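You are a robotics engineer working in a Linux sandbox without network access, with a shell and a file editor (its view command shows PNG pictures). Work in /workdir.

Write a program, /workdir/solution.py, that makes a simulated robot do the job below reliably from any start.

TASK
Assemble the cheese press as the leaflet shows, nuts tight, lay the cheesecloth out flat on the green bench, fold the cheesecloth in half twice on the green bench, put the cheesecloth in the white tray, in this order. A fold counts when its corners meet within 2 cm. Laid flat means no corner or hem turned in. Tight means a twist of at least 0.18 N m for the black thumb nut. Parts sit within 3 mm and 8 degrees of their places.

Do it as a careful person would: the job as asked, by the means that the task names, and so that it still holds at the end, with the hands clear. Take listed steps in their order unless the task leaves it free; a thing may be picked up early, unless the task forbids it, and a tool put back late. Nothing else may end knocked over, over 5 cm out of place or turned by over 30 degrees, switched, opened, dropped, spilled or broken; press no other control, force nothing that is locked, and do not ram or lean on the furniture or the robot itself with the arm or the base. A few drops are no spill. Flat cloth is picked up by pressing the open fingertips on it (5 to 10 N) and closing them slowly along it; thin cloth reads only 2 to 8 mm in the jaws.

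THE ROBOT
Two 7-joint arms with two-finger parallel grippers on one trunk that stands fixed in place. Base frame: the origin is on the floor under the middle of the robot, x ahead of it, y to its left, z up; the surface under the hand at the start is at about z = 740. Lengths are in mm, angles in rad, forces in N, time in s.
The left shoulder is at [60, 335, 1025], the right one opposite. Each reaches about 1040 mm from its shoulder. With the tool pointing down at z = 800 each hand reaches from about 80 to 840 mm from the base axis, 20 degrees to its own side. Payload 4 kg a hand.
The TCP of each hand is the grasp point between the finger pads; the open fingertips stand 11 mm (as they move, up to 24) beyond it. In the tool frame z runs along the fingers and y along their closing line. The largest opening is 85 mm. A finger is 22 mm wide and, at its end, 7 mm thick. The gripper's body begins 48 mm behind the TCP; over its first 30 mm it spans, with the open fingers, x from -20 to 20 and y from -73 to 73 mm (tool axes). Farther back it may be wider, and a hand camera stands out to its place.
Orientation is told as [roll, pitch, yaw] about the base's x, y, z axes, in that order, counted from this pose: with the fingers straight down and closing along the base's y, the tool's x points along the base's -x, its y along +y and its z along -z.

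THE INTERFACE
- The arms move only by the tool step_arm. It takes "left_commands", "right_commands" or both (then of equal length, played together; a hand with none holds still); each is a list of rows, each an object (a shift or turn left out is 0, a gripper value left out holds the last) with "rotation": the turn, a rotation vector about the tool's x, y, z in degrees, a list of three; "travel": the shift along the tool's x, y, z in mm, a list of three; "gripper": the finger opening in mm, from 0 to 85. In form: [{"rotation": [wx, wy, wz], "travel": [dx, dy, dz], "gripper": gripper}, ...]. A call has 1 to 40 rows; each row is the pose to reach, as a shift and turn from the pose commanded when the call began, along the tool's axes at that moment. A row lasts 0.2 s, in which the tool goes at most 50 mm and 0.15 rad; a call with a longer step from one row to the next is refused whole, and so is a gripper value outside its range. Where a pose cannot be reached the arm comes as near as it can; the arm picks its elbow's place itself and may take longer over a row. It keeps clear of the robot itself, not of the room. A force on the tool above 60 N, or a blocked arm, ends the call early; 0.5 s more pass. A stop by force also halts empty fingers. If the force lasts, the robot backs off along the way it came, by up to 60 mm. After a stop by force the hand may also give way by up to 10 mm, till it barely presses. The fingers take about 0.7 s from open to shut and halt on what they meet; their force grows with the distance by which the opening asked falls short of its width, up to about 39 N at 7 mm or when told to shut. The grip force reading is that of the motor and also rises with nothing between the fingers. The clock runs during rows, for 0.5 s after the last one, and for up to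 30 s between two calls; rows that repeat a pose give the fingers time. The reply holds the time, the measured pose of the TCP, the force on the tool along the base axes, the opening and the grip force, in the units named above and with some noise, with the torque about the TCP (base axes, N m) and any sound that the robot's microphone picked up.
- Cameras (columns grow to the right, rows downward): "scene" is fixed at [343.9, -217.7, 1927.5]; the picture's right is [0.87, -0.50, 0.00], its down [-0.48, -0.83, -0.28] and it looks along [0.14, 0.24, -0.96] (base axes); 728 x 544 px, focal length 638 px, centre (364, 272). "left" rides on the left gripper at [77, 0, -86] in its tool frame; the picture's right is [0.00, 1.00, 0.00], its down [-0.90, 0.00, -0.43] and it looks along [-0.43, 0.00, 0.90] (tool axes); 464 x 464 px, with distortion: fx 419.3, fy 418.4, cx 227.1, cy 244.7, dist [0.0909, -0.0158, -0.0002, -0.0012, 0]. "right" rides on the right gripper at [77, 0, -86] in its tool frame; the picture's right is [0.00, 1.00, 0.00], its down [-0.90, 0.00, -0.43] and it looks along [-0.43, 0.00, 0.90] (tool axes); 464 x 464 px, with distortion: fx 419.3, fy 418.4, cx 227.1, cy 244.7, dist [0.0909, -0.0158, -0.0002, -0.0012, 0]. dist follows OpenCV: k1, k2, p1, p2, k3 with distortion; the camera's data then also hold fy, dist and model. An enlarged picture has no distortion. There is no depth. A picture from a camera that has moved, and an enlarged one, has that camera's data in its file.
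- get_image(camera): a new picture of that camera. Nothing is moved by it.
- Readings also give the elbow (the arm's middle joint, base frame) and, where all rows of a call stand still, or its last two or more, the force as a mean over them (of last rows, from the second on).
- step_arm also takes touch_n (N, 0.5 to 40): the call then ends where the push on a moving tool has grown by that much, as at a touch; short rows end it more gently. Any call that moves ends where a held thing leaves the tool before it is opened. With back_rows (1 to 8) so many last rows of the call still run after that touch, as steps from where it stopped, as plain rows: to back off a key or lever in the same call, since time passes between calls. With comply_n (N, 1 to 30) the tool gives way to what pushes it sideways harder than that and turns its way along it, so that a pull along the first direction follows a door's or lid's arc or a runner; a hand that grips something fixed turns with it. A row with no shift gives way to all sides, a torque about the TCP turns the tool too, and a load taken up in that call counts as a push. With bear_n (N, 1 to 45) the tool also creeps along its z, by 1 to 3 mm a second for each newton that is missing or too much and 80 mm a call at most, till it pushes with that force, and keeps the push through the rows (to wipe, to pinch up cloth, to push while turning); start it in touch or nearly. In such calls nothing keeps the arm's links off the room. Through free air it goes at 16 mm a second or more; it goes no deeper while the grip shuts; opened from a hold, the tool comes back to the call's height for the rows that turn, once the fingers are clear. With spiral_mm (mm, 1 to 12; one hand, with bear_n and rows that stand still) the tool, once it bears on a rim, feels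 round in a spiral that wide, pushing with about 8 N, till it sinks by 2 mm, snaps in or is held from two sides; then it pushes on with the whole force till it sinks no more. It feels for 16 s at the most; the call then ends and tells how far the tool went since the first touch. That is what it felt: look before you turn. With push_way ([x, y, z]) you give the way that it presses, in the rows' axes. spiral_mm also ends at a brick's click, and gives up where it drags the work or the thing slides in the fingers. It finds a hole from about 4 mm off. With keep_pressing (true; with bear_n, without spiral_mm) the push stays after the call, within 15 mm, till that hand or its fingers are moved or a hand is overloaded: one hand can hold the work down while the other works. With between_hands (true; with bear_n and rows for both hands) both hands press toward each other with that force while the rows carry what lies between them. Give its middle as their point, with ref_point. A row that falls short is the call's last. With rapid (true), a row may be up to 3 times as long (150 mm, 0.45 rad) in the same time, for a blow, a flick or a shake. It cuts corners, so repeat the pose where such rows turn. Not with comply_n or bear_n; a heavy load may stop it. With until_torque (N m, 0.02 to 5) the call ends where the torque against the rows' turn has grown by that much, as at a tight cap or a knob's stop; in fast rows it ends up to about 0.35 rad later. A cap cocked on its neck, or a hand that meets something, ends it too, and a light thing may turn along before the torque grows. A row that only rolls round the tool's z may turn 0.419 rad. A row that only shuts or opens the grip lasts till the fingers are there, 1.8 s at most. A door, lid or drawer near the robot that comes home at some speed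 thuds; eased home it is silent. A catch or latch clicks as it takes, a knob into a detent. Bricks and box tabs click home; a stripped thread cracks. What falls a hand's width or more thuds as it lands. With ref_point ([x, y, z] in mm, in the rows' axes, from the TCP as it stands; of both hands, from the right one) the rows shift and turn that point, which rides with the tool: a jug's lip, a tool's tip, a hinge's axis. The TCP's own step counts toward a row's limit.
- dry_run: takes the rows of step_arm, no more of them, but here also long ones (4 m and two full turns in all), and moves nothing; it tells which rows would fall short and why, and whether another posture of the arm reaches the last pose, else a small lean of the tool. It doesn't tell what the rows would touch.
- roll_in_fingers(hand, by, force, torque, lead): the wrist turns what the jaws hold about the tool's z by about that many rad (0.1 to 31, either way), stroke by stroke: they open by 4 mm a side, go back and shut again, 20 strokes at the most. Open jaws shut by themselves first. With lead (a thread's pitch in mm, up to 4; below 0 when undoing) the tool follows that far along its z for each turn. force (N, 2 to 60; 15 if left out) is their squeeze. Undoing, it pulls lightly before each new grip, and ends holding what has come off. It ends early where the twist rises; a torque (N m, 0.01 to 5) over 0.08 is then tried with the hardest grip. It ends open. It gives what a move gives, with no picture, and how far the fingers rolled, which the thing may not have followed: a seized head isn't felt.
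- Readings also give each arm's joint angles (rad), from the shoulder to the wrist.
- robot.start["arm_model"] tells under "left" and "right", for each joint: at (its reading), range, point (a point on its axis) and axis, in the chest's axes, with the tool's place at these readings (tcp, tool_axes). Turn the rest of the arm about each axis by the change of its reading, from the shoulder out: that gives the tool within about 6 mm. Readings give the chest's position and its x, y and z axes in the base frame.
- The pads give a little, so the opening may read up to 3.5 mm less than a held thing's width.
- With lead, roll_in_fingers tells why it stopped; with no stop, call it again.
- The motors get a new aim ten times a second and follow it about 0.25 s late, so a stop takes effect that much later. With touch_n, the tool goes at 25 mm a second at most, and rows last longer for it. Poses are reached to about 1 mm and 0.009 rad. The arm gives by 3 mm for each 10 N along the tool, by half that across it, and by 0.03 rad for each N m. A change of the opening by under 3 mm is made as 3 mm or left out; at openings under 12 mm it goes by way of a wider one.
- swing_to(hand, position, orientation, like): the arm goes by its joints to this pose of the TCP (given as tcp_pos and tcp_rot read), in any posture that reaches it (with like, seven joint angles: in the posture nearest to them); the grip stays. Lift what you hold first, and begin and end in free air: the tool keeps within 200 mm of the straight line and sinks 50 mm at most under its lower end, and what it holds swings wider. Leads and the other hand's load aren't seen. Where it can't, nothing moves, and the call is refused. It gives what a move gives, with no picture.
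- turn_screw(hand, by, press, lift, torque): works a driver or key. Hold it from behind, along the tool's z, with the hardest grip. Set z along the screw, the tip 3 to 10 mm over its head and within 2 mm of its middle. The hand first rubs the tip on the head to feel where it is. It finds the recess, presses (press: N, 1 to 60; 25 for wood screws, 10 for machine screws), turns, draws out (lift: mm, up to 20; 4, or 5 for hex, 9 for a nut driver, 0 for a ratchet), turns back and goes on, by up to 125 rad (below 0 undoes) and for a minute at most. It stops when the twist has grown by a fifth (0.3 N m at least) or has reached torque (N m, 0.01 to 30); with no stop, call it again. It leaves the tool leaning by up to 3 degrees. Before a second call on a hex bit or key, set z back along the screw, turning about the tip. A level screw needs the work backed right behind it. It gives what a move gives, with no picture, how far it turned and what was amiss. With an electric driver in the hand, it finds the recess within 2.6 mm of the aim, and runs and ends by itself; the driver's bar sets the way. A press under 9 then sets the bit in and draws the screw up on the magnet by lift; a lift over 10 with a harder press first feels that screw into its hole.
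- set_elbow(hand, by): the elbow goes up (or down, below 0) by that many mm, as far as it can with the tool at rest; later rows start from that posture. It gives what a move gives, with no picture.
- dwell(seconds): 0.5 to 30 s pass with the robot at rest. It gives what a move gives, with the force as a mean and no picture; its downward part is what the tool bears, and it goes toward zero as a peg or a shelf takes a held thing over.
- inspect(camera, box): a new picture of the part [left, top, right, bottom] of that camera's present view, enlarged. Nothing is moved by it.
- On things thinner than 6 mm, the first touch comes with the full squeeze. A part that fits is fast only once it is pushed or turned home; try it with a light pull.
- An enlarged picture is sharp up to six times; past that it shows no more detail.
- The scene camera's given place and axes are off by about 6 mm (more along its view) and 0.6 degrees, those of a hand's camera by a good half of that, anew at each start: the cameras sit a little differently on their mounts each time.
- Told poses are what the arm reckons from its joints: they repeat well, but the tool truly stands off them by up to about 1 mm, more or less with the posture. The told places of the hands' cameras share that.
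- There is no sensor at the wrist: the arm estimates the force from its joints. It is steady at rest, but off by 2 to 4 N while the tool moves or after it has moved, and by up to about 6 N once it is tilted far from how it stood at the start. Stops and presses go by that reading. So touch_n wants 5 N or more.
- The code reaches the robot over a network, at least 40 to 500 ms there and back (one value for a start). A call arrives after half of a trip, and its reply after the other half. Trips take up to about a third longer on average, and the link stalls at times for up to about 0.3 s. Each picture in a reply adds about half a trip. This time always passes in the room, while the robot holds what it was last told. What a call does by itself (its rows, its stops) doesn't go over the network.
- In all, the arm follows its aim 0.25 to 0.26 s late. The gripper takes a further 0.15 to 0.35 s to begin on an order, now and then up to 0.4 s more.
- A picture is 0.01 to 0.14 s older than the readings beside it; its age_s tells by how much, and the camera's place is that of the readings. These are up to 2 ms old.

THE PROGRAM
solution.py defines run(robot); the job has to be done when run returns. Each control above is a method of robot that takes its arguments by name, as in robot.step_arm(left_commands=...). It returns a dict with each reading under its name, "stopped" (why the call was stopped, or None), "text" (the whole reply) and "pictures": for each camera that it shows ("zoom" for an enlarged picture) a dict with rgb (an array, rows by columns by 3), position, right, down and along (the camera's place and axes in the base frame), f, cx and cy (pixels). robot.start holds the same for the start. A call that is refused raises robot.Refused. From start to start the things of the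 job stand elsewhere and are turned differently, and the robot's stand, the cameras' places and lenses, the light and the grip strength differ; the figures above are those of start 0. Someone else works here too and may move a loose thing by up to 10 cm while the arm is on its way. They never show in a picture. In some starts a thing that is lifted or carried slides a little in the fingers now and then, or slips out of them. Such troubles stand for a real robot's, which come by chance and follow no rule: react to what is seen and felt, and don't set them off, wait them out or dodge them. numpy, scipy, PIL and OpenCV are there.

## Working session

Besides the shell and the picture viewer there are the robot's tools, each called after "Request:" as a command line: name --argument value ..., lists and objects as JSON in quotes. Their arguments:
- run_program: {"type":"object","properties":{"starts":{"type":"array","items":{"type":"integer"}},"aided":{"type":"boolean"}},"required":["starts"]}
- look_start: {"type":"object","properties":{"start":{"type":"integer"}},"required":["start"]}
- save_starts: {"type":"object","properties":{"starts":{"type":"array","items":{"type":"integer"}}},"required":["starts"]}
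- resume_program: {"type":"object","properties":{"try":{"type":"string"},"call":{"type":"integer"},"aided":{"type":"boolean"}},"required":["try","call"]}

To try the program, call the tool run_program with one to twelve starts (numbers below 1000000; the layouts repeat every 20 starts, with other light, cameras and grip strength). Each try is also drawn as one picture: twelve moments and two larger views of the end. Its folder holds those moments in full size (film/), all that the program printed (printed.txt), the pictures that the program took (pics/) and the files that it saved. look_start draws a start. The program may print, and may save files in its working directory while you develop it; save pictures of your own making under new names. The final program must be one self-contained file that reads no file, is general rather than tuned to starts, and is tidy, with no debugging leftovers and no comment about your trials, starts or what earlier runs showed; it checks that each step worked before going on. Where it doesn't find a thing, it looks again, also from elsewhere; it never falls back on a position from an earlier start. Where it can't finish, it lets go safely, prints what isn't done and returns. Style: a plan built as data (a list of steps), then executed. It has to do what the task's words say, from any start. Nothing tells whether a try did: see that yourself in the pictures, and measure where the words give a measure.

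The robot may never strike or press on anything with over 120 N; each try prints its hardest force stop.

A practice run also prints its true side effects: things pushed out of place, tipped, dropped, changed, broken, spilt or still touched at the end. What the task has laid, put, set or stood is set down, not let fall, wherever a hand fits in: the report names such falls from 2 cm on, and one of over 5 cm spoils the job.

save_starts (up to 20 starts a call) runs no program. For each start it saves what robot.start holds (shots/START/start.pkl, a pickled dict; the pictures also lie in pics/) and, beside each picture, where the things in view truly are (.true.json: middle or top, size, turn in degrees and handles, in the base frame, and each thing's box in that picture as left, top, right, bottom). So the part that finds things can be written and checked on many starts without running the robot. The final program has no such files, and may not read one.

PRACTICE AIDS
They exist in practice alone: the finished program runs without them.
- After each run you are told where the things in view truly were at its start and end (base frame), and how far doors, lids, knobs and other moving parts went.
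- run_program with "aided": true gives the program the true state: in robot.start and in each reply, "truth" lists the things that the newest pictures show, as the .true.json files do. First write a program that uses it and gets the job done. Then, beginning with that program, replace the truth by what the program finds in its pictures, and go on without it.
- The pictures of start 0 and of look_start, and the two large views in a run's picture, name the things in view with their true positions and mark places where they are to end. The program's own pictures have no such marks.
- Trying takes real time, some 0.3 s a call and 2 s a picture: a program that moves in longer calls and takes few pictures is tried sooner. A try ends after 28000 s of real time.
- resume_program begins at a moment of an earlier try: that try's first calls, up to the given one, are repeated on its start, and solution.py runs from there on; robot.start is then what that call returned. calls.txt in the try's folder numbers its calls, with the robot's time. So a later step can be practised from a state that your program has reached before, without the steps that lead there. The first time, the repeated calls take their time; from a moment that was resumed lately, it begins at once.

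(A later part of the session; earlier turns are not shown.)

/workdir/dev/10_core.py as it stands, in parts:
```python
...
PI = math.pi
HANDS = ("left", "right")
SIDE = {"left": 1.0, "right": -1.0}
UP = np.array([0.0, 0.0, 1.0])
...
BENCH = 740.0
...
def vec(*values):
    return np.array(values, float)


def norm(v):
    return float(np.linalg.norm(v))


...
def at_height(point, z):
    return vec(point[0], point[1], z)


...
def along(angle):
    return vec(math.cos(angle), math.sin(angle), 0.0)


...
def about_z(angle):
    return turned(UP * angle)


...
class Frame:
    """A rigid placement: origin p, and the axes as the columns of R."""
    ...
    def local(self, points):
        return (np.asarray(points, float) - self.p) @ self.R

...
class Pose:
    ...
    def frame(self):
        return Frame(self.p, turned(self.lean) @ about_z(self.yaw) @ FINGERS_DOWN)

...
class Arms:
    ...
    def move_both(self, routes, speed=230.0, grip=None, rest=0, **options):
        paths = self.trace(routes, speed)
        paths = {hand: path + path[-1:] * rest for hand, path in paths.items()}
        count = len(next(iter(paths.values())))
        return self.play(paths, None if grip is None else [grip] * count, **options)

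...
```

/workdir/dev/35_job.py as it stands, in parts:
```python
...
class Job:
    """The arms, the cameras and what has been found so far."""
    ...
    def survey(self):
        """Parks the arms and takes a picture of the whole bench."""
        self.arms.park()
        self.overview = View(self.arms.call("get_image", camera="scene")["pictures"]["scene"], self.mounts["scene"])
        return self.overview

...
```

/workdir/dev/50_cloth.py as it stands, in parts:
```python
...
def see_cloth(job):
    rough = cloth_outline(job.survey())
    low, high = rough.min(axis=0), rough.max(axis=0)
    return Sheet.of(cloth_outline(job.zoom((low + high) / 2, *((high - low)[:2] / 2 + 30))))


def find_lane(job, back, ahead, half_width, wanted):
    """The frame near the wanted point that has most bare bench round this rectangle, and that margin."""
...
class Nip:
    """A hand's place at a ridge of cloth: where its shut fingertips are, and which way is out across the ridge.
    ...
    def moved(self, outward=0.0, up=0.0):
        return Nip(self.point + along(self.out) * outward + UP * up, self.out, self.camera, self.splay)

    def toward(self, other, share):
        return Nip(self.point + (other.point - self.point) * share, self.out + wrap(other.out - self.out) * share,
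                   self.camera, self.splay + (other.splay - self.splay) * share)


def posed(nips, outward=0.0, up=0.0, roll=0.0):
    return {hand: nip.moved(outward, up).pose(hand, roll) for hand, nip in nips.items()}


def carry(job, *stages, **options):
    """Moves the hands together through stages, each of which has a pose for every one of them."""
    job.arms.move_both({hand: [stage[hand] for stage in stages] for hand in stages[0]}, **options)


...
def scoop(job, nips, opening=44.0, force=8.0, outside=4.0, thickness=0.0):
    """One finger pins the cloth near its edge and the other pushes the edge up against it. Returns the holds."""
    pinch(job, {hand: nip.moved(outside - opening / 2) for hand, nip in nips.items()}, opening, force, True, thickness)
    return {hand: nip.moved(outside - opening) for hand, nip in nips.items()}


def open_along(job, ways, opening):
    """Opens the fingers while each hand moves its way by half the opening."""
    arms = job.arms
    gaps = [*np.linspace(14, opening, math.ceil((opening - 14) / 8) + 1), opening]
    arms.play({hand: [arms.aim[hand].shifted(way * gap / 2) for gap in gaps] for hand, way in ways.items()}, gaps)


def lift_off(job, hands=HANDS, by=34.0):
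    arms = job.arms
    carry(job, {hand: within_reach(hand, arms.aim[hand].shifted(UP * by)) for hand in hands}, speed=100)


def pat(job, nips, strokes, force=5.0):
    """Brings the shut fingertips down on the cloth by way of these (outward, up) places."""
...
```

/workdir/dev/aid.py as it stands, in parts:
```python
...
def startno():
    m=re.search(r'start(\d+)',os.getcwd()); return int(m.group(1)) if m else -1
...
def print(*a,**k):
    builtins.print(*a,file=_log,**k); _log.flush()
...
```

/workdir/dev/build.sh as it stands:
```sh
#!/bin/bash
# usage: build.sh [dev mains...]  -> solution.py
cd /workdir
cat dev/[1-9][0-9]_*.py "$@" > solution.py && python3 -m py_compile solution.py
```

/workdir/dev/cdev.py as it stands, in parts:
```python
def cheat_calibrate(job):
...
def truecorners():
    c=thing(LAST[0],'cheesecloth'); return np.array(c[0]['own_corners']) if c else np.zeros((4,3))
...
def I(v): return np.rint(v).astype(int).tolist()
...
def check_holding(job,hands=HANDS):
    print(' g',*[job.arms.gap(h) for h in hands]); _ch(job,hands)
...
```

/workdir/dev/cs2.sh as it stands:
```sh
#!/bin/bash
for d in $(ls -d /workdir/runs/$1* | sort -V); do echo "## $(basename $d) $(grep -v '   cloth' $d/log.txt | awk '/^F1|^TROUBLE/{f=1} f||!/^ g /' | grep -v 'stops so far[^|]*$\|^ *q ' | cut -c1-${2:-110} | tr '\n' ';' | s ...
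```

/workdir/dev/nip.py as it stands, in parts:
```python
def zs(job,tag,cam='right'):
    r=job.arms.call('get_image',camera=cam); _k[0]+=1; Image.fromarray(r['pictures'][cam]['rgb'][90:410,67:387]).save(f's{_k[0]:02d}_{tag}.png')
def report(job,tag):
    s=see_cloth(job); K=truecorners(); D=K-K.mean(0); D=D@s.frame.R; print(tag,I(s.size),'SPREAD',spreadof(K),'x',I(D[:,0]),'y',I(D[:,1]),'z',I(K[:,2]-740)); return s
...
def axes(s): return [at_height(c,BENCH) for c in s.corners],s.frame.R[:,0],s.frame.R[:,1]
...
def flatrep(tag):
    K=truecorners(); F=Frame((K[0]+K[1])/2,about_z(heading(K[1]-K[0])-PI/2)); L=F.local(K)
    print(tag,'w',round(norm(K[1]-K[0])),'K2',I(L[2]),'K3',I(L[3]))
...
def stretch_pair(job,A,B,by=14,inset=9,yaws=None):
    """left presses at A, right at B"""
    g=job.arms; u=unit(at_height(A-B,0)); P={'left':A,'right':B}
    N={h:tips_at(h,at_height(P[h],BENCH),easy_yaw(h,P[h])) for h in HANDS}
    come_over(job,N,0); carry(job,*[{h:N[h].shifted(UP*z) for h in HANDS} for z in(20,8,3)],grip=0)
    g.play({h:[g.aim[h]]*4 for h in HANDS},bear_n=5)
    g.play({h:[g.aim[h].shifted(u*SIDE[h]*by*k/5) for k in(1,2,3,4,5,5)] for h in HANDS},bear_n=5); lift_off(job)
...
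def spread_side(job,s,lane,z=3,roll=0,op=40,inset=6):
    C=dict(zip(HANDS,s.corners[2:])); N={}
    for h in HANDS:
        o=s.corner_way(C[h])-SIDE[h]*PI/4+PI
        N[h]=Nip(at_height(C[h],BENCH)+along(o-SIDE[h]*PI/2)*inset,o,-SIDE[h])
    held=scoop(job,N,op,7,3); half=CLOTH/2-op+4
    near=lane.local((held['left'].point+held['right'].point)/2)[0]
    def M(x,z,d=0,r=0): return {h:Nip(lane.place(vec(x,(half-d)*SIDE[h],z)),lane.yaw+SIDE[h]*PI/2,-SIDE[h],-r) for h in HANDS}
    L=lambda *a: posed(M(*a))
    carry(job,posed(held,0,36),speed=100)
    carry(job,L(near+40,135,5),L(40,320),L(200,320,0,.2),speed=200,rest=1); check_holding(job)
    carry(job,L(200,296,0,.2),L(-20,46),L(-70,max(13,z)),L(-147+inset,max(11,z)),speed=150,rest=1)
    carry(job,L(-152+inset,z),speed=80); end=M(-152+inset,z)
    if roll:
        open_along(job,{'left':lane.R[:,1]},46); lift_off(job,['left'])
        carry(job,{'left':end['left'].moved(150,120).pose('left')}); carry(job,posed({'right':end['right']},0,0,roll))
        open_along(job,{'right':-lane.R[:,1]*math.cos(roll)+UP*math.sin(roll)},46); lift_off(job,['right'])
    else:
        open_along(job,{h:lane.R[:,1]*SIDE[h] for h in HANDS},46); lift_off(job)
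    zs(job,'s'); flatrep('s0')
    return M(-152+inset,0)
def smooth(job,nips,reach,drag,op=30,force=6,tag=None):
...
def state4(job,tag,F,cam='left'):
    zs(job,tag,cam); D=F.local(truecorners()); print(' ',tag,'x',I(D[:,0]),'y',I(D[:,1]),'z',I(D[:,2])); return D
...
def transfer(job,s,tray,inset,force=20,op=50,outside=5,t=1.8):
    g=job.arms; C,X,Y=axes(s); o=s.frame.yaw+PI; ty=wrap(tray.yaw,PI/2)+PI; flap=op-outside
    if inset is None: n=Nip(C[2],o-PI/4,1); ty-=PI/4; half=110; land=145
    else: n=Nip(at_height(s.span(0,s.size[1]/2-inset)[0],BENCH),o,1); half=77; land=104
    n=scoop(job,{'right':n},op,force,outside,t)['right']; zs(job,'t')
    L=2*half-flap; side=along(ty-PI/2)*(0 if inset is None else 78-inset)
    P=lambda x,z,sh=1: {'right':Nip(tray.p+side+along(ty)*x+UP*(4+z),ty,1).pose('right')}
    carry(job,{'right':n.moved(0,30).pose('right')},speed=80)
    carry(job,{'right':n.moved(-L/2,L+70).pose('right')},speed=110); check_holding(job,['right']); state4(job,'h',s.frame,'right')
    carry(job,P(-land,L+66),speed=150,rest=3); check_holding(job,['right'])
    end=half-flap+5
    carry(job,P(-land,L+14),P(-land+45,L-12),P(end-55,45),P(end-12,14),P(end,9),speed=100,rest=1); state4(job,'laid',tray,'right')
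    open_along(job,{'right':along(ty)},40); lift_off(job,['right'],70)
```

View /workdir/v/a.png

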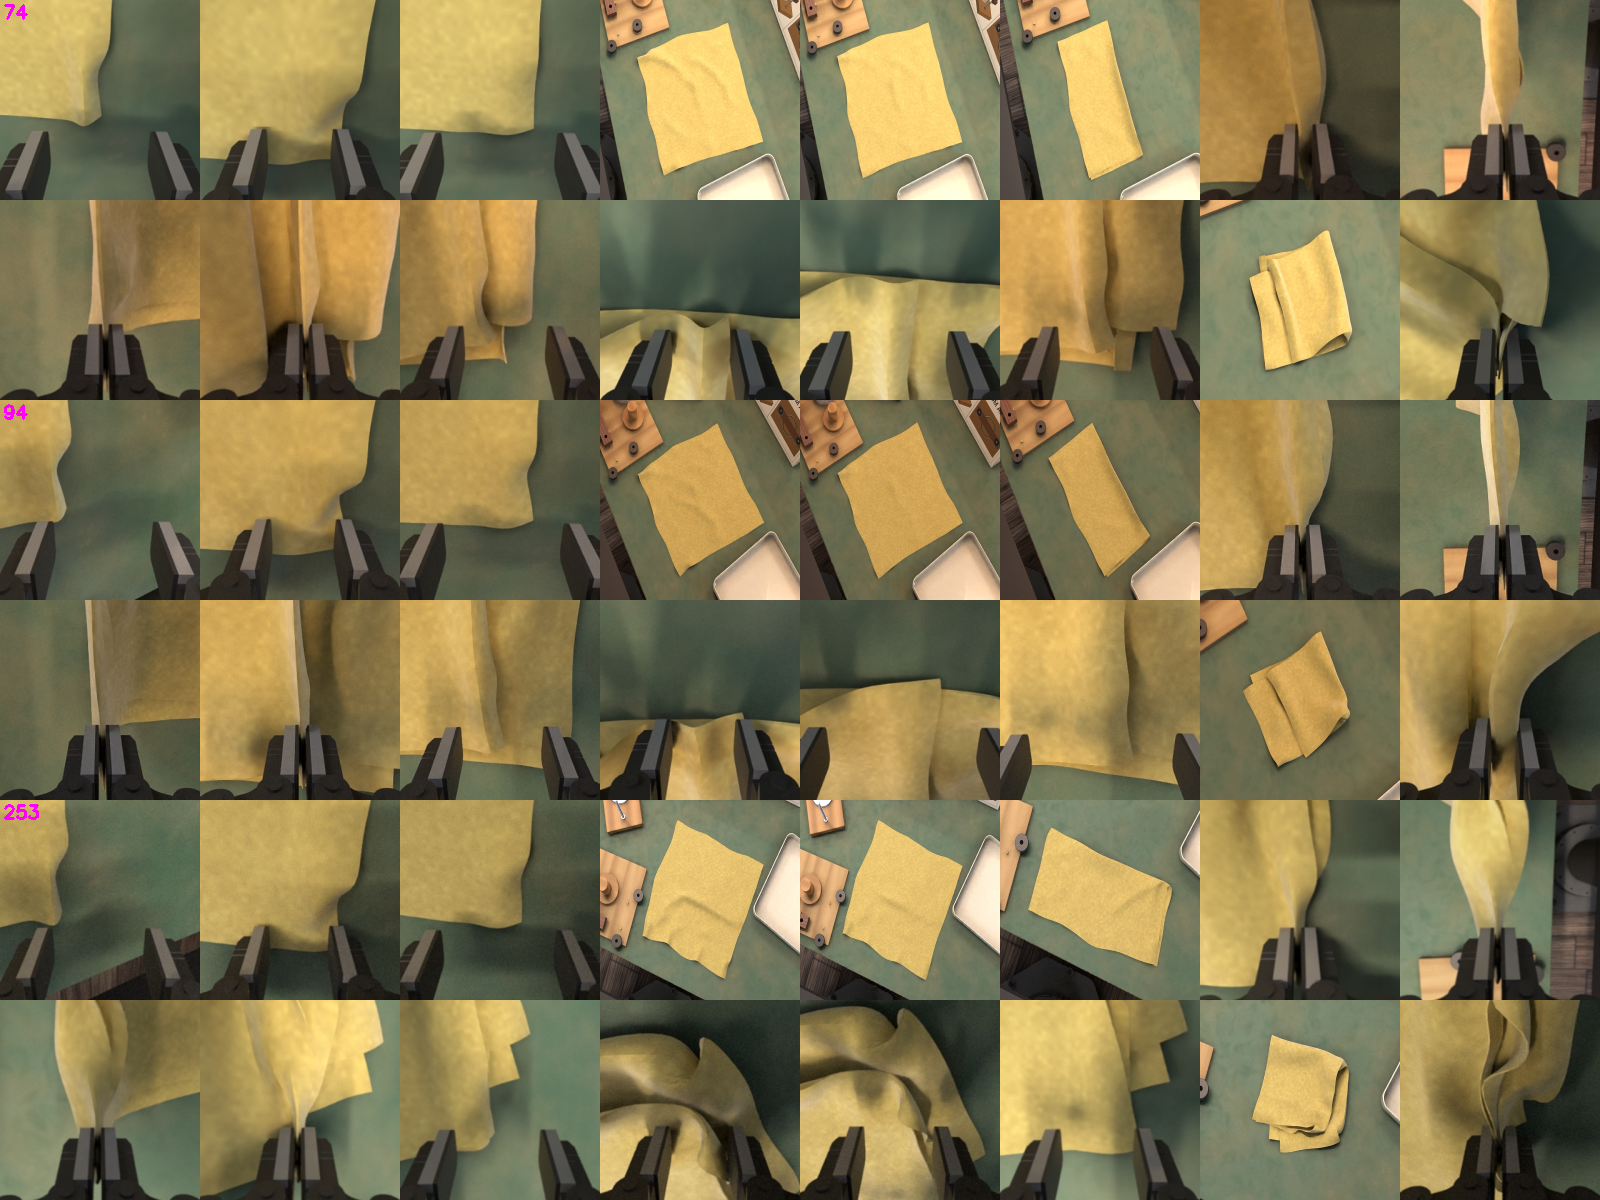

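```bash
cd /workdir; python3 - <<'E'
import re
s=open('dev/nip.py').read()
s=re.sub(r'^def fold_s\(.*?(?=^def )','',s,flags=re.S|re.M)
s=s.replace("    held=scoop(job,N,op,7,3); half","    bites(N); held=scoop(job,N,op,7,3); half")
s+='''def bites(N):
    K=truecorners(); out=[]
    for n in N.values():
        D=Frame(n.point,about_z(n.out)).local(K); out.append([I(d[:2]) for d in D if norm(d[:2])<35])
    print(' b',*out)
def fold_over(job,F,N,to,op=42,outside=4,force=8,thick=0,roll=0,height=9,cam='left',check=HANDS):
    bites(N); held=scoop(job,N,op,force,outside,thick); flap=op-outside; zs(job,'g',cam)
    ends={h:n.moved(flap-2) for h,n in to.items()}
    D=np.mean([norm(ends[h].point-held[h].point) for h in held])
    st=lambda sh,z,r=0: posed({h:held[h].toward(ends[h],sh) for h in held},0,z,r)
    carry(job,st(.04,18),st(.42,.42*D),st(.58,.42*D),st(.88,height+.12*D,roll),speed=130); check_holding(job)
    carry(job,st(1,height,roll),speed=60,rest=1); state4(job,'down',F,cam)
    if roll: open_along(job,{h:along(n.out)*math.cos(roll)*-1+UP*math.sin(roll) for h,n in to.items()},40)
    else: open_along(job,{h:np.zeros(3) for h in to},50)
    lift_off(job,by=45); K=state4(job,'off',F,cam)
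    if K[:,2].max()>9:
        pat(job,to,[(40,12),(14,11),(6,7)]); lift_off(job); state4(job,'pat',F,cam)
def fold_one(job,s,inset,roll,op=42):
    C,X,Y=axes(s); o=s.frame.yaw
    N={'left':Nip(C[1]-Y*inset,o,1),'right':Nip(C[0]+Y*inset,o,-1)}
    to={'left':Nip(C[2]-Y*inset,o,1),'right':Nip(C[3]+Y*inset,o,-1)}
    fold_over(job,Frame(at_height(s.frame.p,BENCH),s.frame.R),N,to,op,roll=roll)
def fold_two(job,s,far,inset,roll,op=42,force=18):
    C,X,Y=axes(s); near=[h for h in HANDS if h!=far][0]; k=-int(SIDE[far]); o=s.frame.yaw-k*PI/2
    a,b=((C[0],C[3]),(C[1],C[2]))[::k]
    N,to=({far:Nip(e[0]-X*20,o,k,.38),near:Nip(e[1]+X*inset,o,k,0)} for e in (a,b))
    fold_over(job,Frame(at_height(s.frame.p,BENCH),s.frame.R),N,to,op,5,force,1.0,roll,11,near)
'''
s=s.replace("""    if inset is None: n=Nip(C[2],o-PI/4,1); ty-=PI/4; half=110; land=145""","""    k=1 if s.frame.local(truecorners().mean(0))[1]>0 else -1
    if inset is None: n=Nip(C[2 if k>0 else 3],o-k*PI/4,1); ty-=k*PI/4; half=110; land=145""")
s=s.replace("n=scoop(job,{'right':n},op,force,outside,t)","bites({0:n}); n=scoop(job,{'right':n},op,force,outside,t)")
open('dev/nip.py','w').write(s)
E
cat > dev/main_c23.py <<'E'
def run(robot):
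    job=Job(robot); g=job.arms; n=startno(); v=VAR[n]
    print('V',v)
    tray=cheat_calibrate(job)
    try:
        s=see_cloth(job); lane,sp=find_lane(job,160,175,157,vec(470,0,0))
        end=spread_side(job,s,lane,8,0,40,v[0])['right']
        e=float((truecorners()[3]-end.point)@along(end.out)); print(' e',round(e))
        if e<30: smooth(job,{'right':end},{'right':e},min(46-e,42)); zs(job,'sm'); flatrep('sm')
        s=see_cloth(job); C,X,Y=axes(s)
        stretch_pair(job,C[1]+(-X-Y)*14,C[3]+(X+Y)*8,11)
        s=see_cloth(job); flatrep('s1')
        fold_one(job,s,*v[1])
        s=see_cloth(job); K=truecorners(); print('F1',I(s.size),'miss',I((K[0]-K[3])@s.frame.R),I((K[1]-K[2])@s.frame.R))
        fold_two(job,s,*v[2])
        s=report(job,'F2')
        transfer(job,s,tray,None); report(job,'TRAY')
    except Trouble as t:
        print('TROUBLE',t); g.move_both({h:[g.aim[h]]*3 for h in HANDS},grip=40); job.survey()
VAR=dict(zip((213,233,253,74,94,193,76),[(3,(0,0),('left',0,0)),(1,(-3,0),('right',-3,0)),(3,(3,0),('right',3,0)),(0,(0,.6),('left',0,.6)),(3,(-3,.6),('right',-3,.6)),(8,(6,.6),('left',6,.6)),(0,(0,0,30),('right',0,0,32))]))
E
dev/build.sh dev/aid.py dev/cdev.py dev/nip.py dev/main_c23.py && python3 dev/mock.py 213 233 74 76
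```

```text
213 calls 96 TRAY [246, 208] SPREAD 342 x [128, 141, -151, -118] y [-91, 94, 107, -111] z [1, 1, 1, 1]
233 calls 96 TRAY [246, 208] SPREAD 342 x [128, 141, -151, -118] y [-91, 94, 107, -111] z [1, 1, 1, 1]
74 calls 96 TRAY [246, 208] SPREAD 342 x [128, 141, -151, -118] y [-91, 94, 107, -111] z [1, 1, 1, 1]
76 calls 96 TRAY [246, 208] SPREAD 342 x [128, 141, -151, -118] y [-91, 94, 107, -111] z [1, 1, 1, 1]
```

Request:
run_program --starts '[213,233,253,74,94,193,76]' --aided true

```text
start 213: the program ran to its end; ended at 247 s after 106 calls; force stops 0; side effects: none; picture: runs/054_start213/film.png
truly, at the start (base frame, mm): cheese press base middle [640.0, 304.0, 810.0], turned -148.0 degrees; cheese hoop middle [421.0, 391.0, 775.0], turned 24.0 degrees; wooden follower middle [395.0, 248.0, 784.0], turned 89.0 degrees; press bar middle [312.0, 312.0, 766.0], turned -88.0 degrees; black thumb nut middle [290.0, 170.0, 757.0], turned 18.0 degrees; black thumb nut middle [415.0, 147.0, 757.0], turned 173.0 degrees; cheesecloth middle [509.0, -70.0, 751.0], its own corners [[639.0, -145.0, 741.0], [651.0, 20.0, 741.0], [358.0, 10.0, 741.0], [401.0, -207.0, 741.0]], 59% lying open; green bench top [663.0, -170.0, 740.0], turned -90.0 degrees; cloth tray top [595.0, -349.0, 744.0], turned -102.0 degrees; white tray middle [595.0, -349.0, 755.0], turned -102.0 degrees; press parts board middle [383.0, 280.0, 748.0], turned -88.0 degrees
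truly, at the end (base frame, mm): cheese press base middle [640.0, 304.0, 810.0], turned -148.0 degrees; cheese hoop middle [421.0, 391.0, 775.0], turned 24.0 degrees; wooden follower middle [395.0, 248.0, 784.0], turned 89.0 degrees; press bar middle [312.0, 312.0, 766.0], turned -88.0 degrees; black thumb nut middle [290.0, 170.0, 757.0], turned 18.0 degrees; black thumb nut middle [415.0, 147.0, 757.0], turned 173.0 degrees; cheesecloth middle [590.0, -324.0, 749.0], its own corners [[519.0, -392.0, 750.0], [513.0, -384.0, 750.0], [502.0, -381.0, 756.0], [524.0, -380.0, 745.0]], 27% lying open; green bench top [663.0, -170.0, 740.0], turned -90.0 degrees; cloth tray top [595.0, -349.0, 744.0], turned -102.0 degrees; brown shorts middle [661.0, -632.0, 772.0], its own corners (two of the hem, then the upper outer ends) [[618.0, -593.0, 741.0], [638.0, -699.0, 741.0], [666.0, -710.0, 763.0], [575.0, -600.0, 741.0]], the middle of its top edge [675.0, -712.0, 791.0], 21% lying open; white tray middle [595.0, -349.0, 755.0], turned -102.0 degrees; press parts board middle [383.0, 280.0, 748.0], turned -88.0 degrees

start 233: the program ran to its end; ended at 183 s after 78 calls; force stops 0; side effects: none; picture: runs/054_start233/film.png
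truly, at the start (base frame, mm): cheese press base middle [640.0, 304.0, 810.0], turned -148.0 degrees; cheese hoop middle [421.0, 391.0, 775.0], turned 24.0 degrees; wooden follower middle [395.0, 248.0, 784.0], turned 89.0 degrees; press bar middle [312.0, 312.0, 766.0], turned -88.0 degrees; black thumb nut middle [290.0, 170.0, 757.0], turned 18.0 degrees; black thumb nut middle [415.0, 147.0, 757.0], turned 173.0 degrees; cheesecloth middle [509.0, -70.0, 751.0], its own corners [[639.0, -145.0, 741.0], [651.0, 20.0, 741.0], [358.0, 10.0, 741.0], [401.0, -207.0, 741.0]], 59% lying open; green bench top [663.0, -170.0, 740.0], turned -90.0 degrees; cloth tray top [595.0, -349.0, 744.0], turned -102.0 degrees; press parts board middle [383.0, 280.0, 748.0], turned -88.0 degrees; white tray middle [595.0, -349.0, 755.0], turned -102.0 degrees; cheese press leaflet middle [915.0, -67.0, 873.0], turned -91.0 degrees
truly, at the end (base frame, mm): cheese press base middle [640.0, 304.0, 810.0], turned -148.0 degrees; cheese hoop middle [421.0, 391.0, 775.0], turned 24.0 degrees; wooden follower middle [395.0, 248.0, 784.0], turned 89.0 degrees; press bar middle [312.0, 312.0, 766.0], turned -88.0 degrees; black thumb nut middle [290.0, 170.0, 757.0], turned 18.0 degrees; black thumb nut middle [415.0, 147.0, 757.0], turned 173.0 degrees; cheesecloth middle [408.0, -22.0, 747.0], its own corners [[401.0, -172.0, 745.0], [339.0, 112.0, 756.0], [329.0, 122.0, 741.0], [373.0, -168.0, 741.0]], 43% lying open; green bench top [663.0, -170.0, 740.0], turned -90.0 degrees; cloth tray top [595.0, -349.0, 744.0], turned -102.0 degrees; brown shorts middle [661.0, -632.0, 772.0], its own corners (two of the hem, then the upper outer ends) [[618.0, -593.0, 741.0], [638.0, -699.0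, 741.0], [666.0, -710.0, 763.0], [575.0, -600.0, 741.0]], the middle of its top edge [675.0, -712.0, 791.0], 21% lying open; white tray middle [595.0, -349.0, 755.0], turned -102.0 degrees; press parts board middle [383.0, 280.0, 748.0], turned -88.0 degrees

start 253: the program ran to its end; ended at 279 s after 107 calls; force stops 0; side effects: none; picture: runs/054_start253/film.png
truly, at the start (base frame, mm): cheese press base middle [640.0, 304.0, 810.0], turned -149.0 degrees; cheese hoop middle [421.0, 391.0, 775.0], turned 24.0 degrees; wooden follower middle [395.0, 248.0, 784.0], turned 89.0 degrees; press bar middle [312.0, 312.0, 766.0], turned -88.0 degrees; black thumb nut middle [290.0, 170.0, 757.0], turned 18.0 degrees; black thumb nut middle [415.0, 147.0, 757.0], turned 173.0 degrees; cheesecloth middle [509.0, -70.0, 751.0], its own corners [[639.0, -145.0, 741.0], [651.0, 20.0, 741.0], [358.0, 10.0, 741.0], [401.0, -207.0, 741.0]], 59% lying open; green bench top [663.0, -170.0, 740.0], turned -90.0 degrees; cloth tray top [595.0, -350.0, 744.0], turned -102.0 degrees; press parts board middle [383.0, 280.0, 748.0], turned -88.0 degrees; white tray middle [595.0, -350.0, 755.0], turned -102.0 degrees
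truly, at the end (base frame, mm): cheese press base middle [640.0, 304.0, 810.0], turned -149.0 degrees; cheese hoop middle [424.0, 373.0, 775.0], turned 30.0 degrees; wooden follower middle [411.0, 230.0, 784.0], turned 94.0 degrees; press bar middle [321.0, 287.0, 766.0], turned -83.0 degrees; black thumb nut middle [294.0, 161.0, 748.0], turned 9.0 degrees; black thumb nut middle [433.0, 140.0, 757.0], turned 178.0 degrees; cheesecloth middle [635.0, -366.0, 762.0], its own corners [[675.0, -421.0, 758.0], [694.0, -294.0, 746.0], [729.0, -420.0, 746.0], [538.0, -298.0, 762.0]], 25% lying open; green bench top [663.0, -170.0, 740.0], turned -90.0 degrees; cloth tray top [595.0, -350.0, 744.0], turned -102.0 degrees; brown shorts middle [661.0, -632.0, 772.0], its own corners (two of the hem, then the upper outer ends) [[618.0, -593.0, 741.0], [638.0, -700.0, 741.0], [666.0, -711.0, 763.0], [575.0, -600.0, 741.0]], the middle of its top edge [674.0, -712.0, 791.0], 21% lying open; white tray middle [595.0, -350.0, 755.0], turned -102.0 degrees

start 74: the program ran to its end; ended at 243 s after 106 calls; force stops 0; side effects: none; picture: runs/054_start74/film.png
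truly, at the start (base frame, mm): cheese press base middle [592.0, 342.0, 810.0], turned -40.0 degrees; cheese hoop middle [401.0, 391.0, 775.0], turned 178.0 degrees; wooden follower middle [389.0, 296.0, 784.0], turned -90.0 degrees; press bar middle [279.0, 356.0, 766.0], turned -90.0 degrees; black thumb nut middle [256.0, 187.0, 757.0], turned -122.0 degrees; black thumb nut middle [349.0, 216.0, 757.0], turned -90.0 degrees; cheesecloth middle [412.0, 29.0, 749.0], its own corners [[541.0, -58.0, 741.0], [555.0, 101.0, 741.0], [262.0, 113.0, 741.0], [296.0, -108.0, 741.0]], 57% lying open; green bench top [613.0, -120.0, 740.0], turned -90.0 degrees; cloth tray top [527.0, -323.0, 744.0], turned -87.0 degrees; press parts board middle [349.0, 321.0, 748.0], turned -90.0 degrees; white tray middle [527.0, -323.0, 755.0], turned -87.0 degrees
truly, at the end (base frame, mm): cheese press base middle [592.0, 342.0, 810.0], turned -40.0 degrees; cheese hoop middle [401.0, 391.0, 775.0], turned 178.0 degrees; wooden follower middle [389.0, 296.0, 784.0], turned -90.0 degrees; press bar middle [279.0, 356.0, 766.0], turned -90.0 degrees; black thumb nut middle [256.0, 187.0, 757.0], turned -122.0 degrees; black thumb nut middle [349.0, 216.0, 757.0], turned -90.0 degrees; cheesecloth middle [510.0, -299.0, 749.0], its own corners [[462.0, -396.0, 751.0], [447.0, -377.0, 748.0], [443.0, -372.0, 756.0], [468.0, -374.0, 744.0]], 28% lying open; green bench top [613.0, -120.0, 740.0], turned -90.0 degrees; cloth tray top [527.0, -323.0, 744.0], turned -87.0 degrees; brown shorts middle [611.0, -582.0, 772.0], its own corners (two of the hem, then the upper outer ends) [[568.0, -543.0, 741.0], [588.0, -649.0, 741.0], [616.0, -661.0, 763.0], [525.0, -550.0, 741.0]], the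 middle of its top edge [625.0, -662.0, 791.0], 21% lying open; press parts board middle [349.0, 321.0, 748.0], turned -90.0 degrees; white tray middle [527.0, -323.0, 755.0], turned -87.0 degrees

start 94: the program ran to its end; ended at 193 s after 78 calls; force stops 0; side effects: none; picture: runs/054_start94/film.png
truly, at the start (base frame, mm): cheese press base middle [592.0, 342.0, 810.0], turned -40.0 degrees; cheese hoop middle [401.0, 391.0, 775.0], turned 178.0 degrees; wooden follower middle [389.0, 296.0, 784.0], turned -90.0 degrees; press bar middle [279.0, 356.0, 766.0], turned -90.0 degrees; black thumb nut middle [256.0, 187.0, 757.0], turned -123.0 degrees; black thumb nut middle [349.0, 216.0, 757.0], turned -90.0 degrees; cheesecloth middle [412.0, 28.0, 749.0], its own corners [[541.0, -58.0, 741.0], [555.0, 101.0, 741.0], [262.0, 113.0, 741.0], [296.0, -108.0, 741.0]], 57% lying open; green bench top [613.0, -120.0, 740.0], turned -90.0 degrees; cloth tray top [527.0, -323.0, 744.0], turned -87.0 degrees; press parts board middle [349.0, 321.0, 748.0], turned -90.0 degrees; white tray middle [527.0, -323.0, 755.0], turned -87.0 degrees
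truly, at the end (base frame, mm): cheese press base middle [592.0, 342.0, 810.0], turned -40.0 degrees; cheese hoop middle [401.0, 391.0, 775.0], turned 178.0 degrees; wooden follower middle [389.0, 296.0, 784.0], turned -90.0 degrees; press bar middle [279.0, 356.0, 766.0], turned -90.0 degrees; black thumb nut middle [256.0, 187.0, 757.0], turned -123.0 degrees; black thumb nut middle [349.0, 216.0, 757.0], turned -90.0 degrees; cheesecloth middle [389.0, 5.0, 743.0], its own corners [[354.0, -169.0, 745.0], [317.0, 146.0, 760.0], [292.0, 154.0, 741.0], [336.0, -151.0, 741.0]], 53% lying open; green bench top [613.0, -120.0, 740.0], turned -90.0 degrees; cloth tray top [527.0, -323.0, 744.0], turned -87.0 degrees; brown shorts middle [611.0, -582.0, 772.0], its own corners (two of the hem, then the upper outer ends) [[568.0, -543.0, 741.0], [588.0, -650.0, 741.0], [616.0, -661.0, 763.0], [525.0, -550.0, 741.0]], the middle of its top edge [624.0, -662.0, 791.0], 21% lying open; press parts board middle [349.0, 321.0, 748.0], turned -90.0 degrees; white tray middle [527.0, -323.0, 755.0], turned -87.0 degrees

start 193: the program ran to its end; ended at 183 s after 76 calls; force stops 0; side effects: none; picture: runs/054_start193/film.png
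truly, at the start (base frame, mm): cheese press base middle [640.0, 304.0, 810.0], turned -148.0 degrees; cheese hoop middle [421.0, 391.0, 775.0], turned 24.0 degrees; wooden follower middle [395.0, 248.0, 784.0], turned 89.0 degrees; press bar middle [312.0, 312.0, 766.0], turned -88.0 degrees; black thumb nut middle [290.0, 170.0, 757.0], turned 18.0 degrees; black thumb nut middle [415.0, 147.0, 757.0], turned 173.0 degrees; cheesecloth middle [509.0, -70.0, 751.0], its own corners [[639.0, -145.0, 741.0], [651.0, 20.0, 741.0], [358.0, 10.0, 741.0], [401.0, -207.0, 741.0]], 59% lying open; green bench top [663.0, -170.0, 740.0], turned -90.0 degrees; cloth tray top [595.0, -349.0, 744.0], turned -102.0 degrees; press parts board middle [383.0, 280.0, 748.0], turned -88.0 degrees; white tray middle [595.0, -349.0, 755.0], turned -102.0 degrees; cheese press leaflet middle [915.0, -67.0, 873.0], turned -91.0 degrees
truly, at the end (base frame, mm): cheese press base middle [640.0, 304.0, 810.0], turned -148.0 degrees; cheese hoop middle [420.0, 392.0, 775.0], turned 23.0 degrees; wooden follower middle [394.0, 249.0, 784.0], turned 89.0 degrees; press bar middle [311.0, 314.0, 766.0], turned -88.0 degrees; black thumb nut middle [288.0, 172.0, 757.0], turned 18.0 degrees; black thumb nut middle [417.0, 134.0, 756.0], turned -138.0 degrees; cheesecloth middle [387.0, -31.0, 743.0], its own corners [[331.0, -193.0, 748.0], [318.0, 112.0, 759.0], [304.0, 117.0, 744.0], [304.0, -187.0, 741.0]], 53% lying open; green bench top [663.0, -170.0, 740.0], turned -90.0 degrees; cloth tray top [595.0, -349.0, 744.0], turned -102.0 degrees; brown shorts middle [661.0, -632.0, 772.0], its own corners (two of the hem, then the upper outer ends) [[618.0, -593.0, 741.0], [638.0,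 -699.0, 741.0], [666.0, -710.0, 763.0], [575.0, -600.0, 741.0]], the middle of its top edge [675.0, -712.0, 791.0], 21% lying open; white tray middle [595.0, -349.0, 755.0], turned -102.0 degrees; press parts board middle [382.0, 281.0, 748.0], turned -88.0 degrees

start 76: the program ran to its end; ended at 56 s after 17 calls; force stops 0; side effects: none; picture: runs/054_start76/film.png
truly, at the start (base frame, mm): cheese press base middle [620.0, 285.0, 810.0], turned -95.0 degrees; cheese hoop middle [362.0, 386.0, 775.0], turned -10.0 degrees; wooden follower middle [378.0, 273.0, 784.0], turned -89.0 degrees; press bar middle [267.0, 331.0, 766.0], turned -89.0 degrees; black thumb nut middle [274.0, 191.0, 757.0], turned -89.0 degrees; black thumb nut middle [386.0, 178.0, 757.0], turned 67.0 degrees; cheesecloth middle [482.0, 20.0, 748.0], its own corners [[615.0, -100.0, 741.0], [625.0, 99.0, 741.0], [332.0, 100.0, 741.0], [369.0, -115.0, 741.0]], 59% lying open; green bench top [613.0, -120.0, 740.0], turned -90.0 degrees; cloth tray top [455.0, -320.0, 744.0], turned -83.0 degrees; press parts board middle [338.0, 298.0, 748.0], turned -89.0 degrees; white tray middle [455.0, -320.0, 755.0], turned -83.0 degrees
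truly, at the end (base frame, mm): cheese press base middle [620.0, 285.0, 810.0], turned -95.0 degrees; cheese hoop middle [362.0, 386.0, 775.0], turned -10.0 degrees; wooden follower middle [378.0, 273.0, 784.0], turned -89.0 degrees; press bar middle [267.0, 331.0, 766.0], turned -89.0 degrees; black thumb nut middle [274.0, 191.0, 757.0], turned -89.0 degrees; black thumb nut middle [386.0, 178.0, 757.0], turned 67.0 degrees; cheesecloth middle [483.0, 19.0, 747.0], its own corners [[615.0, -100.0, 741.0], [625.0, 99.0, 741.0], [334.0, 79.0, 741.0], [371.0, -94.0, 741.0]], 57% lying open; green bench top [613.0, -120.0, 740.0], turned -90.0 degrees; cloth tray top [455.0, -320.0, 744.0], turned -83.0 degrees; brown shorts middle [611.0, -582.0, 772.0], its own corners (two of the hem, then the upper outer ends) [[568.0, -543.0, 741.0], [588.0, -650.0, 741.0], [616.0, -661.0, 763.0], [525.0, -550.0, 741.0]], the middle of its top edge [624.0, -662.0, 791.0], 21% lying open; white tray middle [455.0, -320.0, 755.0], turned -83.0 degrees; press parts board middle [338.0, 298.0, 748.0], turned -89.0 degrees
```

```bash
cd /workdir; dev/cs2.sh 054 120
```

```text
## 054_start74 V (0,(0,0.6),('left',0,0.6)); b [[1,2]] [[2,-2]];s0 w 311 K2 [-314,154,0] K3 [-311,-133,0]; e 20;sm w 311 K2 [-314,154,0] K3 [-310,-140,0];s1 w 315 K2 [-319,149,0] K3 [-314,-159,0]; b [[0,1]] [[1,-2]]; down x [-120,-125,-158,-153] y [-161,143,153,-159] z [5,6,1,1]; off x [-128,-141,-158,-153] y [-163,143,153,-159] z [16,21,1,1]; pat x [-152,-151,-158,-153] y [-164,145,154,-159] z [11,17,1,1];F1 [154,316] miss [1,-5,10] [6,-10,16]; b [] [[-9,-4],[1,3]]; g 9.2 6.5; g 8.8 2.9; down x [-68,-73,-78,-71] y [-178,-141,-127,-170] z [7,25,6,1]; off x [-63,-76,-78,-65] y [-209,-186,-171,-201] z [6,2,21,1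]; pat x [-59,-74,-76,-61] y [-240,-218,-204,-232] z [5,1,20,1];F2 [162,157] SPREAD 40 x [5,-5,-4,4] y [-18,6,21,-10] z [5,1,20,1]; b [[3,-1],[-7,-25],[-3,-7]]; g 3.2; g 2.9; h x [19,9,19,15] y [11,22,28,14] z [255,254,256,234]; g 2.9; laid x [-49,-58,-56,-55] y [-48,-37,-39,-42] z [24,26,37,6];TRAY [162,160] SPREAD 31 x [4,-7,-10,14] y [-17,4,10,3] z [11,8,16,4]; 
## 054_start76 V (0,(0,0,30),('right',0,0,32)); b [[1,-2]] [[2,1]];TROUBLE the right hand does not hold the cloth; 
## 054_start94 V (3,(-3,0.6),('right',-3,0.6)); b [[2,6]] [[0,-5]];s0 w 309 K2 [-315,153,0] K3 [-310,-141,1]; e 27;sm w 309 K2 [-315,153,0] K3 [-309,-148,0];s1 w 315 K2 [-319,147,0] K3 [-313,-165,0]; b [[0,-3]] [[-3,0]]; down x [-118,-124,-163,-162] y [-166,143,154,-160] z [5,4,1,1]; off x [-121,-157,-185,-159] y [-168,141,148,-164] z [16,20,1,1]; pat x [-143,-160,-187,-159] y [-166,141,148,-164] z [9,19,1,1];F1 [164,318] miss [16,-4,8] [25,-10,18]; b [] [[5,15],[1,0]]; g 6.7 4.8; #73 step_arm: stopped in row 4 (left hand): the held thing left the tool; g 0.0 2.9;TROUBLE the left hand does not hold the cloth; 
## 054_start193 V (8,(6,0.6),('left',6,0.6)); b [[5,9]] [[-5,-12]];s0 w 308 K2 [-310,141,0] K3 [-309,-131,1]; e 20;sm w 308 K2 [-310,141,0] K3 [-307,-141,0];s1 w 314 K2 [-313,135,0] K3 [-314,-156,0]; b [[1,8]] [[-4,-8]]; down x [-123,-119,-169,-173] y [-155,143,157,-147] z [7,5,1,1]; off x [-127,-152,-185,-172] y [-159,146,158,-151] z [15,18,1,1]; pat x [-146,-162,-185,-172] y [-157,144,158,-152] z [8,15,1,1];F1 [168,319] miss [26,-7,7] [21,-15,14]; b [] [[-9,-15],[6,6]]; g 3.0 0.4;TROUBLE the right hand does not hold the cloth; 
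## 054_start213 V (3,(0,0),('left',0,0)); b [[2,3]] [[0,-2]];s0 w 309 K2 [-312,155,0] K3 [-308,-130,0]; e 19;sm w 309 K2 [-312,155,0] K3 [-307,-127,0];s1 w 314 K2 [-317,154,0] K3 [-313,-158,0]; b [[4,3]] [[2,-1]]; down x [-118,-124,-161,-147] y [-160,150,151,-160] z [5,5,1,1]; off x [-139,-137,-162,-147] y [-160,149,153,-161] z [19,22,1,1]; pat x [-144,-149,-161,-147] y [-162,150,154,-161] z [14,17,1,1];F1 [157,317] miss [3,-1,13] [12,-5,16]; b [] [[-2,-12],[3,0]]; g 9.9 4.0; g 9.6 2.5; down x [-71,-65,-79,-72] y [-174,-128,-129,-171] z [8,35,4,1]; off x [-71,-62,-73,-71] y [-176,-157,-127,-172] z [3,4,20,1]; pat x [-67,-60,-70,-67] y [-203,-184,-159,-199] z [3,4,16,1];F2 [159,162] SPREAD 44 x [-2,6,-2,-2] y [-17,2,27,-13] z [3,4,16,1]; b [[-1,1],[-20,-7],[-4,-2]]; g 4.0; g 2.8; h x [14,7,4,8] y [16,22,29,20] z [234,246,256,231]; g 2.8; laid x [-53,-59,-56,-59] y [-46,-40,-43,-40] z [5,16,29,6];TRAY [164,155] SPREAD 22 x [5,-2,-13,9] y [-7,0,2,5] z [10,10,16,5]; 
## 054_start233 V (1,(-3,0),('right',-3,0)); b [[3,0]] [[-1,-2]];s0 w 309 K2 [-313,150,0] K3 [-309,-133,0]; e 20;sm w 309 K2 [-313,150,0] K3 [-310,-135,1];s1 w 315 K2 [-317,148,0] K3 [-314,-154,1]; b [[0,1]] [[0,1]]; down x [-119,-124,-160,-156] y [-161,142,151,-157] z [4,4,1,2]; off x [-126,-136,-160,-156] y [-165,142,151,-158] z [16,21,1,1]; pat x [-145,-149,-160,-155] y [-163,144,152,-158] z [13,16,1,1];F1 [159,318] miss [10,-5,12] [10,-9,15]; b [] [[4,14],[0,3]]; g 2.3 4.3; #73 step_arm: stopped in row 4 (left hand): the held thing left the tool; g 0.0 2.0;TROUBLE the left hand does not hold the cloth; 
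## 054_start253 V (3,(3,0),('right',3,0)); b [[2,3]] [[-1,-3]];s0 w 309 K2 [-312,154,0] K3 [-310,-134,0]; e 22;sm w 309 K2 [-312,154,0] K3 [-310,-139,0];s1 w 314 K2 [-318,148,0] K3 [-313,-157,0]; b [[1,5]] [[1,-3]]; down x [-120,-124,-157,-154] y [-158,144,153,-157] z [5,5,1,1]; off x [-130,-130,-159,-154] y [-159,145,154,-157] z [18,18,1,1]; pat x [-150,-147,-159,-154] y [-158,144,155,-157] z [4,17,1,1];F1 [157,315] miss [4,-1,3] [11,-11,16]; b [] [[0,1],[-1,-3]]; g 3.1 5.3; g 1.7 2.9; down x [-58,-70,-76,-69] y [101,153,163,124] z [10,6,1,3]; off x [-65,-70,-76,-66] y [180,154,161,125] z [10,4,1,18]; pat x [-59,-65,-72,-68] y [180,175,178,154] z [24,7,1,23];F2 [158,150] SPREAD 27 x [7,1,-6,-3] y [8,3,7,-17] z [24,7,1,23]; b [[-9,-10],[-8,-2],[0,0],[-19,15]]; g 1.7; g 1.7; h x [-45,-53,-55,7] y [48,45,47,-32] z [15,6,-2,245]; g 1.7; laid x [94,84,146,-61] y [-53,75,-41,31] z [20,6,5,24];TRAY [128,154] SPREAD 227 x [-4,53,48,-97] y [-65,50,-80,95] z [18,6,6,22]; 
```

```bash
cd /workdir; for d in runs/03[5-9]_start* runs/04[0-6]_start*; do l=$(grep -h '^F1\|^F2\|^ z0\|^TRAY' $d/log.txt 2>/dev/null | tr '\n' ' ' | sed 's/, /,/g; s/SPREAD/S/g'); case "$l" in *F2*) echo "$(basename $d | sed 's/_start/_/') $(grep -h '^V' $d/log.txt | sed 's/, /,/g' | cut -c1-50) $l";; esac; done | cut -c1-300
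```

```text
035_155 V E3 50 0.07 F2 [162,157] S 12 x [-4,5,3,-4] y [-4,-6,6,2] z [11,1,1,14] TRAY [163,153] S 146 x [-27,66,-14,-25] y [27,-85,28,29] z [7,4,5,6] 
036_155 V E2 50 0.07 F2 [162,157] S 12 x [-4,5,3,-4] y [-4,-6,6,2] z [11,1,1,14] TRAY [156,148] S 23 x [-7,15,-1,-8] y [0,0,-2,2] z [15,5,5,15] 
038_175 V ('side',0,2) F1 [158,317] miss [0,1,-1] [1,4,0] F2 [163,153] S 14 x [0,-2,-3,4] y [-1,-3,-4,8] z [6,1,1,13] 
038_47 V ('side',0,1) F1 [161,314] miss [-3,5,-3] [1,3,0] F2 [163,152] S 11 x [-6,3,0,3] y [-3,2,-2,4] z [19,1,1,18] 
038_67 V ('end',14,1) F1 [159,317] miss [-3,-11,-1] [-30,-4,-2] F2 [162,149] S 67 x [-7,-9,22,-6] y [-42,19,19,4] z [20,2,8,38] TRAY [153,149] S 71 x [24,-24,-25,25] y [23,-12,-29,18] z [5,5,5,7] 
038_87 V ('end',30,2) F1 [157,326] miss [20,-20,3] [-5,-23,-2] F2 [166,143] S 161 x [77,-29,-36,-12] y [-76,19,38,20] z [11,0,2,23] TRAY [148,152] S 55 x [25,19,-25,-19] y [12,-16,-12,16] z [11,5,6,29] 
039_50 V ('left',10,0,(44,4,9,0.05,3)) F1 [152,321] miss [1,-14,0] [-5,-9,1]  z0 [28,2,1,15] F2 [158,153] S 21 x [-12,3,9,-1] y [3,-9,3,3] z [13,1,1,4] TRAY [160,171] S 75 x [9,-21,13,-1] y [31,-39,7,1] z [14,6,5,8] 
039_53 V ('right',10,1,(50,5,9,0.07,0)) F1 [156,319] miss [1,-2,-1] [0,1,-1]  z0 [1,20,21,2] F2 [159,159] S 9 x [4,-3,-4,3] y [-2,4,0,-2] z [1,15,14,2] TRAY [149,152] S 9 x [-3,5,-1,-1] y [3,1,-1,-3] z [5,20,20,5] 
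039_54 V ('right',0,1,(44,4,9,0.05,3)) F1 [157,321] miss [2,-5,-1] [13,-3,0]  z0 [1,17,19,1] F2 [159,163] S 17 x [-1,6,-1,-4] y [4,-2,-9,8] z [1,16,15,1] TRAY [143,152] S 140 x [-20,8,6,6] y [74,-56,-63,45] z [5,18,17,5] 
039_69 V ('right',0,0,(44,4,9,0.05,3)) F1 [154,317] miss [4,-6,-1] [0,-1,0]  z0 [1,21,18,1] F2 [156,166] S 20 x [1,1,2,-4] y [3,-1,-11,9] z [1,15,15,1] TRAY [163,156] S 93 x [-30,23,33,-26] y [34,-31,-36,33] z [5,18,18,7] 
039_76 V ('right',10,0,(50,5,9,0.07,0)) F1 [157,317] miss [-10,-6,-12] [0,4,-1]  z0 [1,25,24,3] F2 [158,159] S 21 x [-1,-7,-6,14] y [-1,1,-3,3] z [1,21,21,2] TRAY [140,163] S 93 x [26,-20,-6,0] y [32,-31,-47,46] z [4,33,5,4] 
041_54  F2 [159,162] S 17 x [-1,6,-1,-4] y [4,-2,-9,8] z [1,16,15,1] TRAY [168,162] S 125 x [-29,32,24,-28] y [64,-44,-49,28] z [33,18,17,16] 
042_76  F2 [158,157] S 23 x [-1,-6,-8,15] y [0,2,-4,2] z [1,21,15,2] TRAY [150,155] S 23 x [-7,-3,-2,11] y [1,13,-9,-5] z [5,18,19,11] 
043_54 V 0 F2 [159,163] S 17 x [-1,6,-1,-4] y [4,-2,-9,8] z [1,16,15,1] 
044_54 V 1 F2 [159,163] S 17 x [-1,6,-1,-4] y [4,-2,-9,8] z [1,16,15,1] 
045_54 V 2 F2 [159,163] S 17 x [-1,6,-1,-4] y [4,-2,-9,8] z [1,16,15,1] 
046_113 V c F1 [153,318] miss [-8,-13,-14] [-1,-2,0] F2 [153,153] S 56 x [9,-7,-7,4] y [27,-27,-11,11] z [1,1,1,1] 
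046_133 V d F1 [155,324] miss [5,-14,-2] [-9,-31,1] F2 [163,141] S 55 x [-13,17,14,-18] y [-25,15,23,-12] z [1,21,23,2] 
046_173 V f F1 [152,319] miss [5,-10,-1] [0,-10,1] F2 [159,161] S 20 x [8,-4,-7,3] y [7,6,-6,-7] z [1,1,2,1] 
046_193 V g F1 [164,321] miss [40,-14,-10] [14,-12,-1] F2 [180,158] S 163 x [89,18,-47,-60] y [31,11,-8,-35] z [1,4,1,1] 
046_73 V a F1 [157,317] miss [0,1,-1] [1,4,0] F2 [173,154] S 52 x [-13,12,15,-14] y [15,-30,6,9] z [1,2,3,1] 
046_93 V b F1 [154,316] miss [1,-2,-1] [1,-1,0] F2 [163,156] S 28 x [7,-6,-9,8] y [15,-8,-8,1] z [1,1,2,1] 
```

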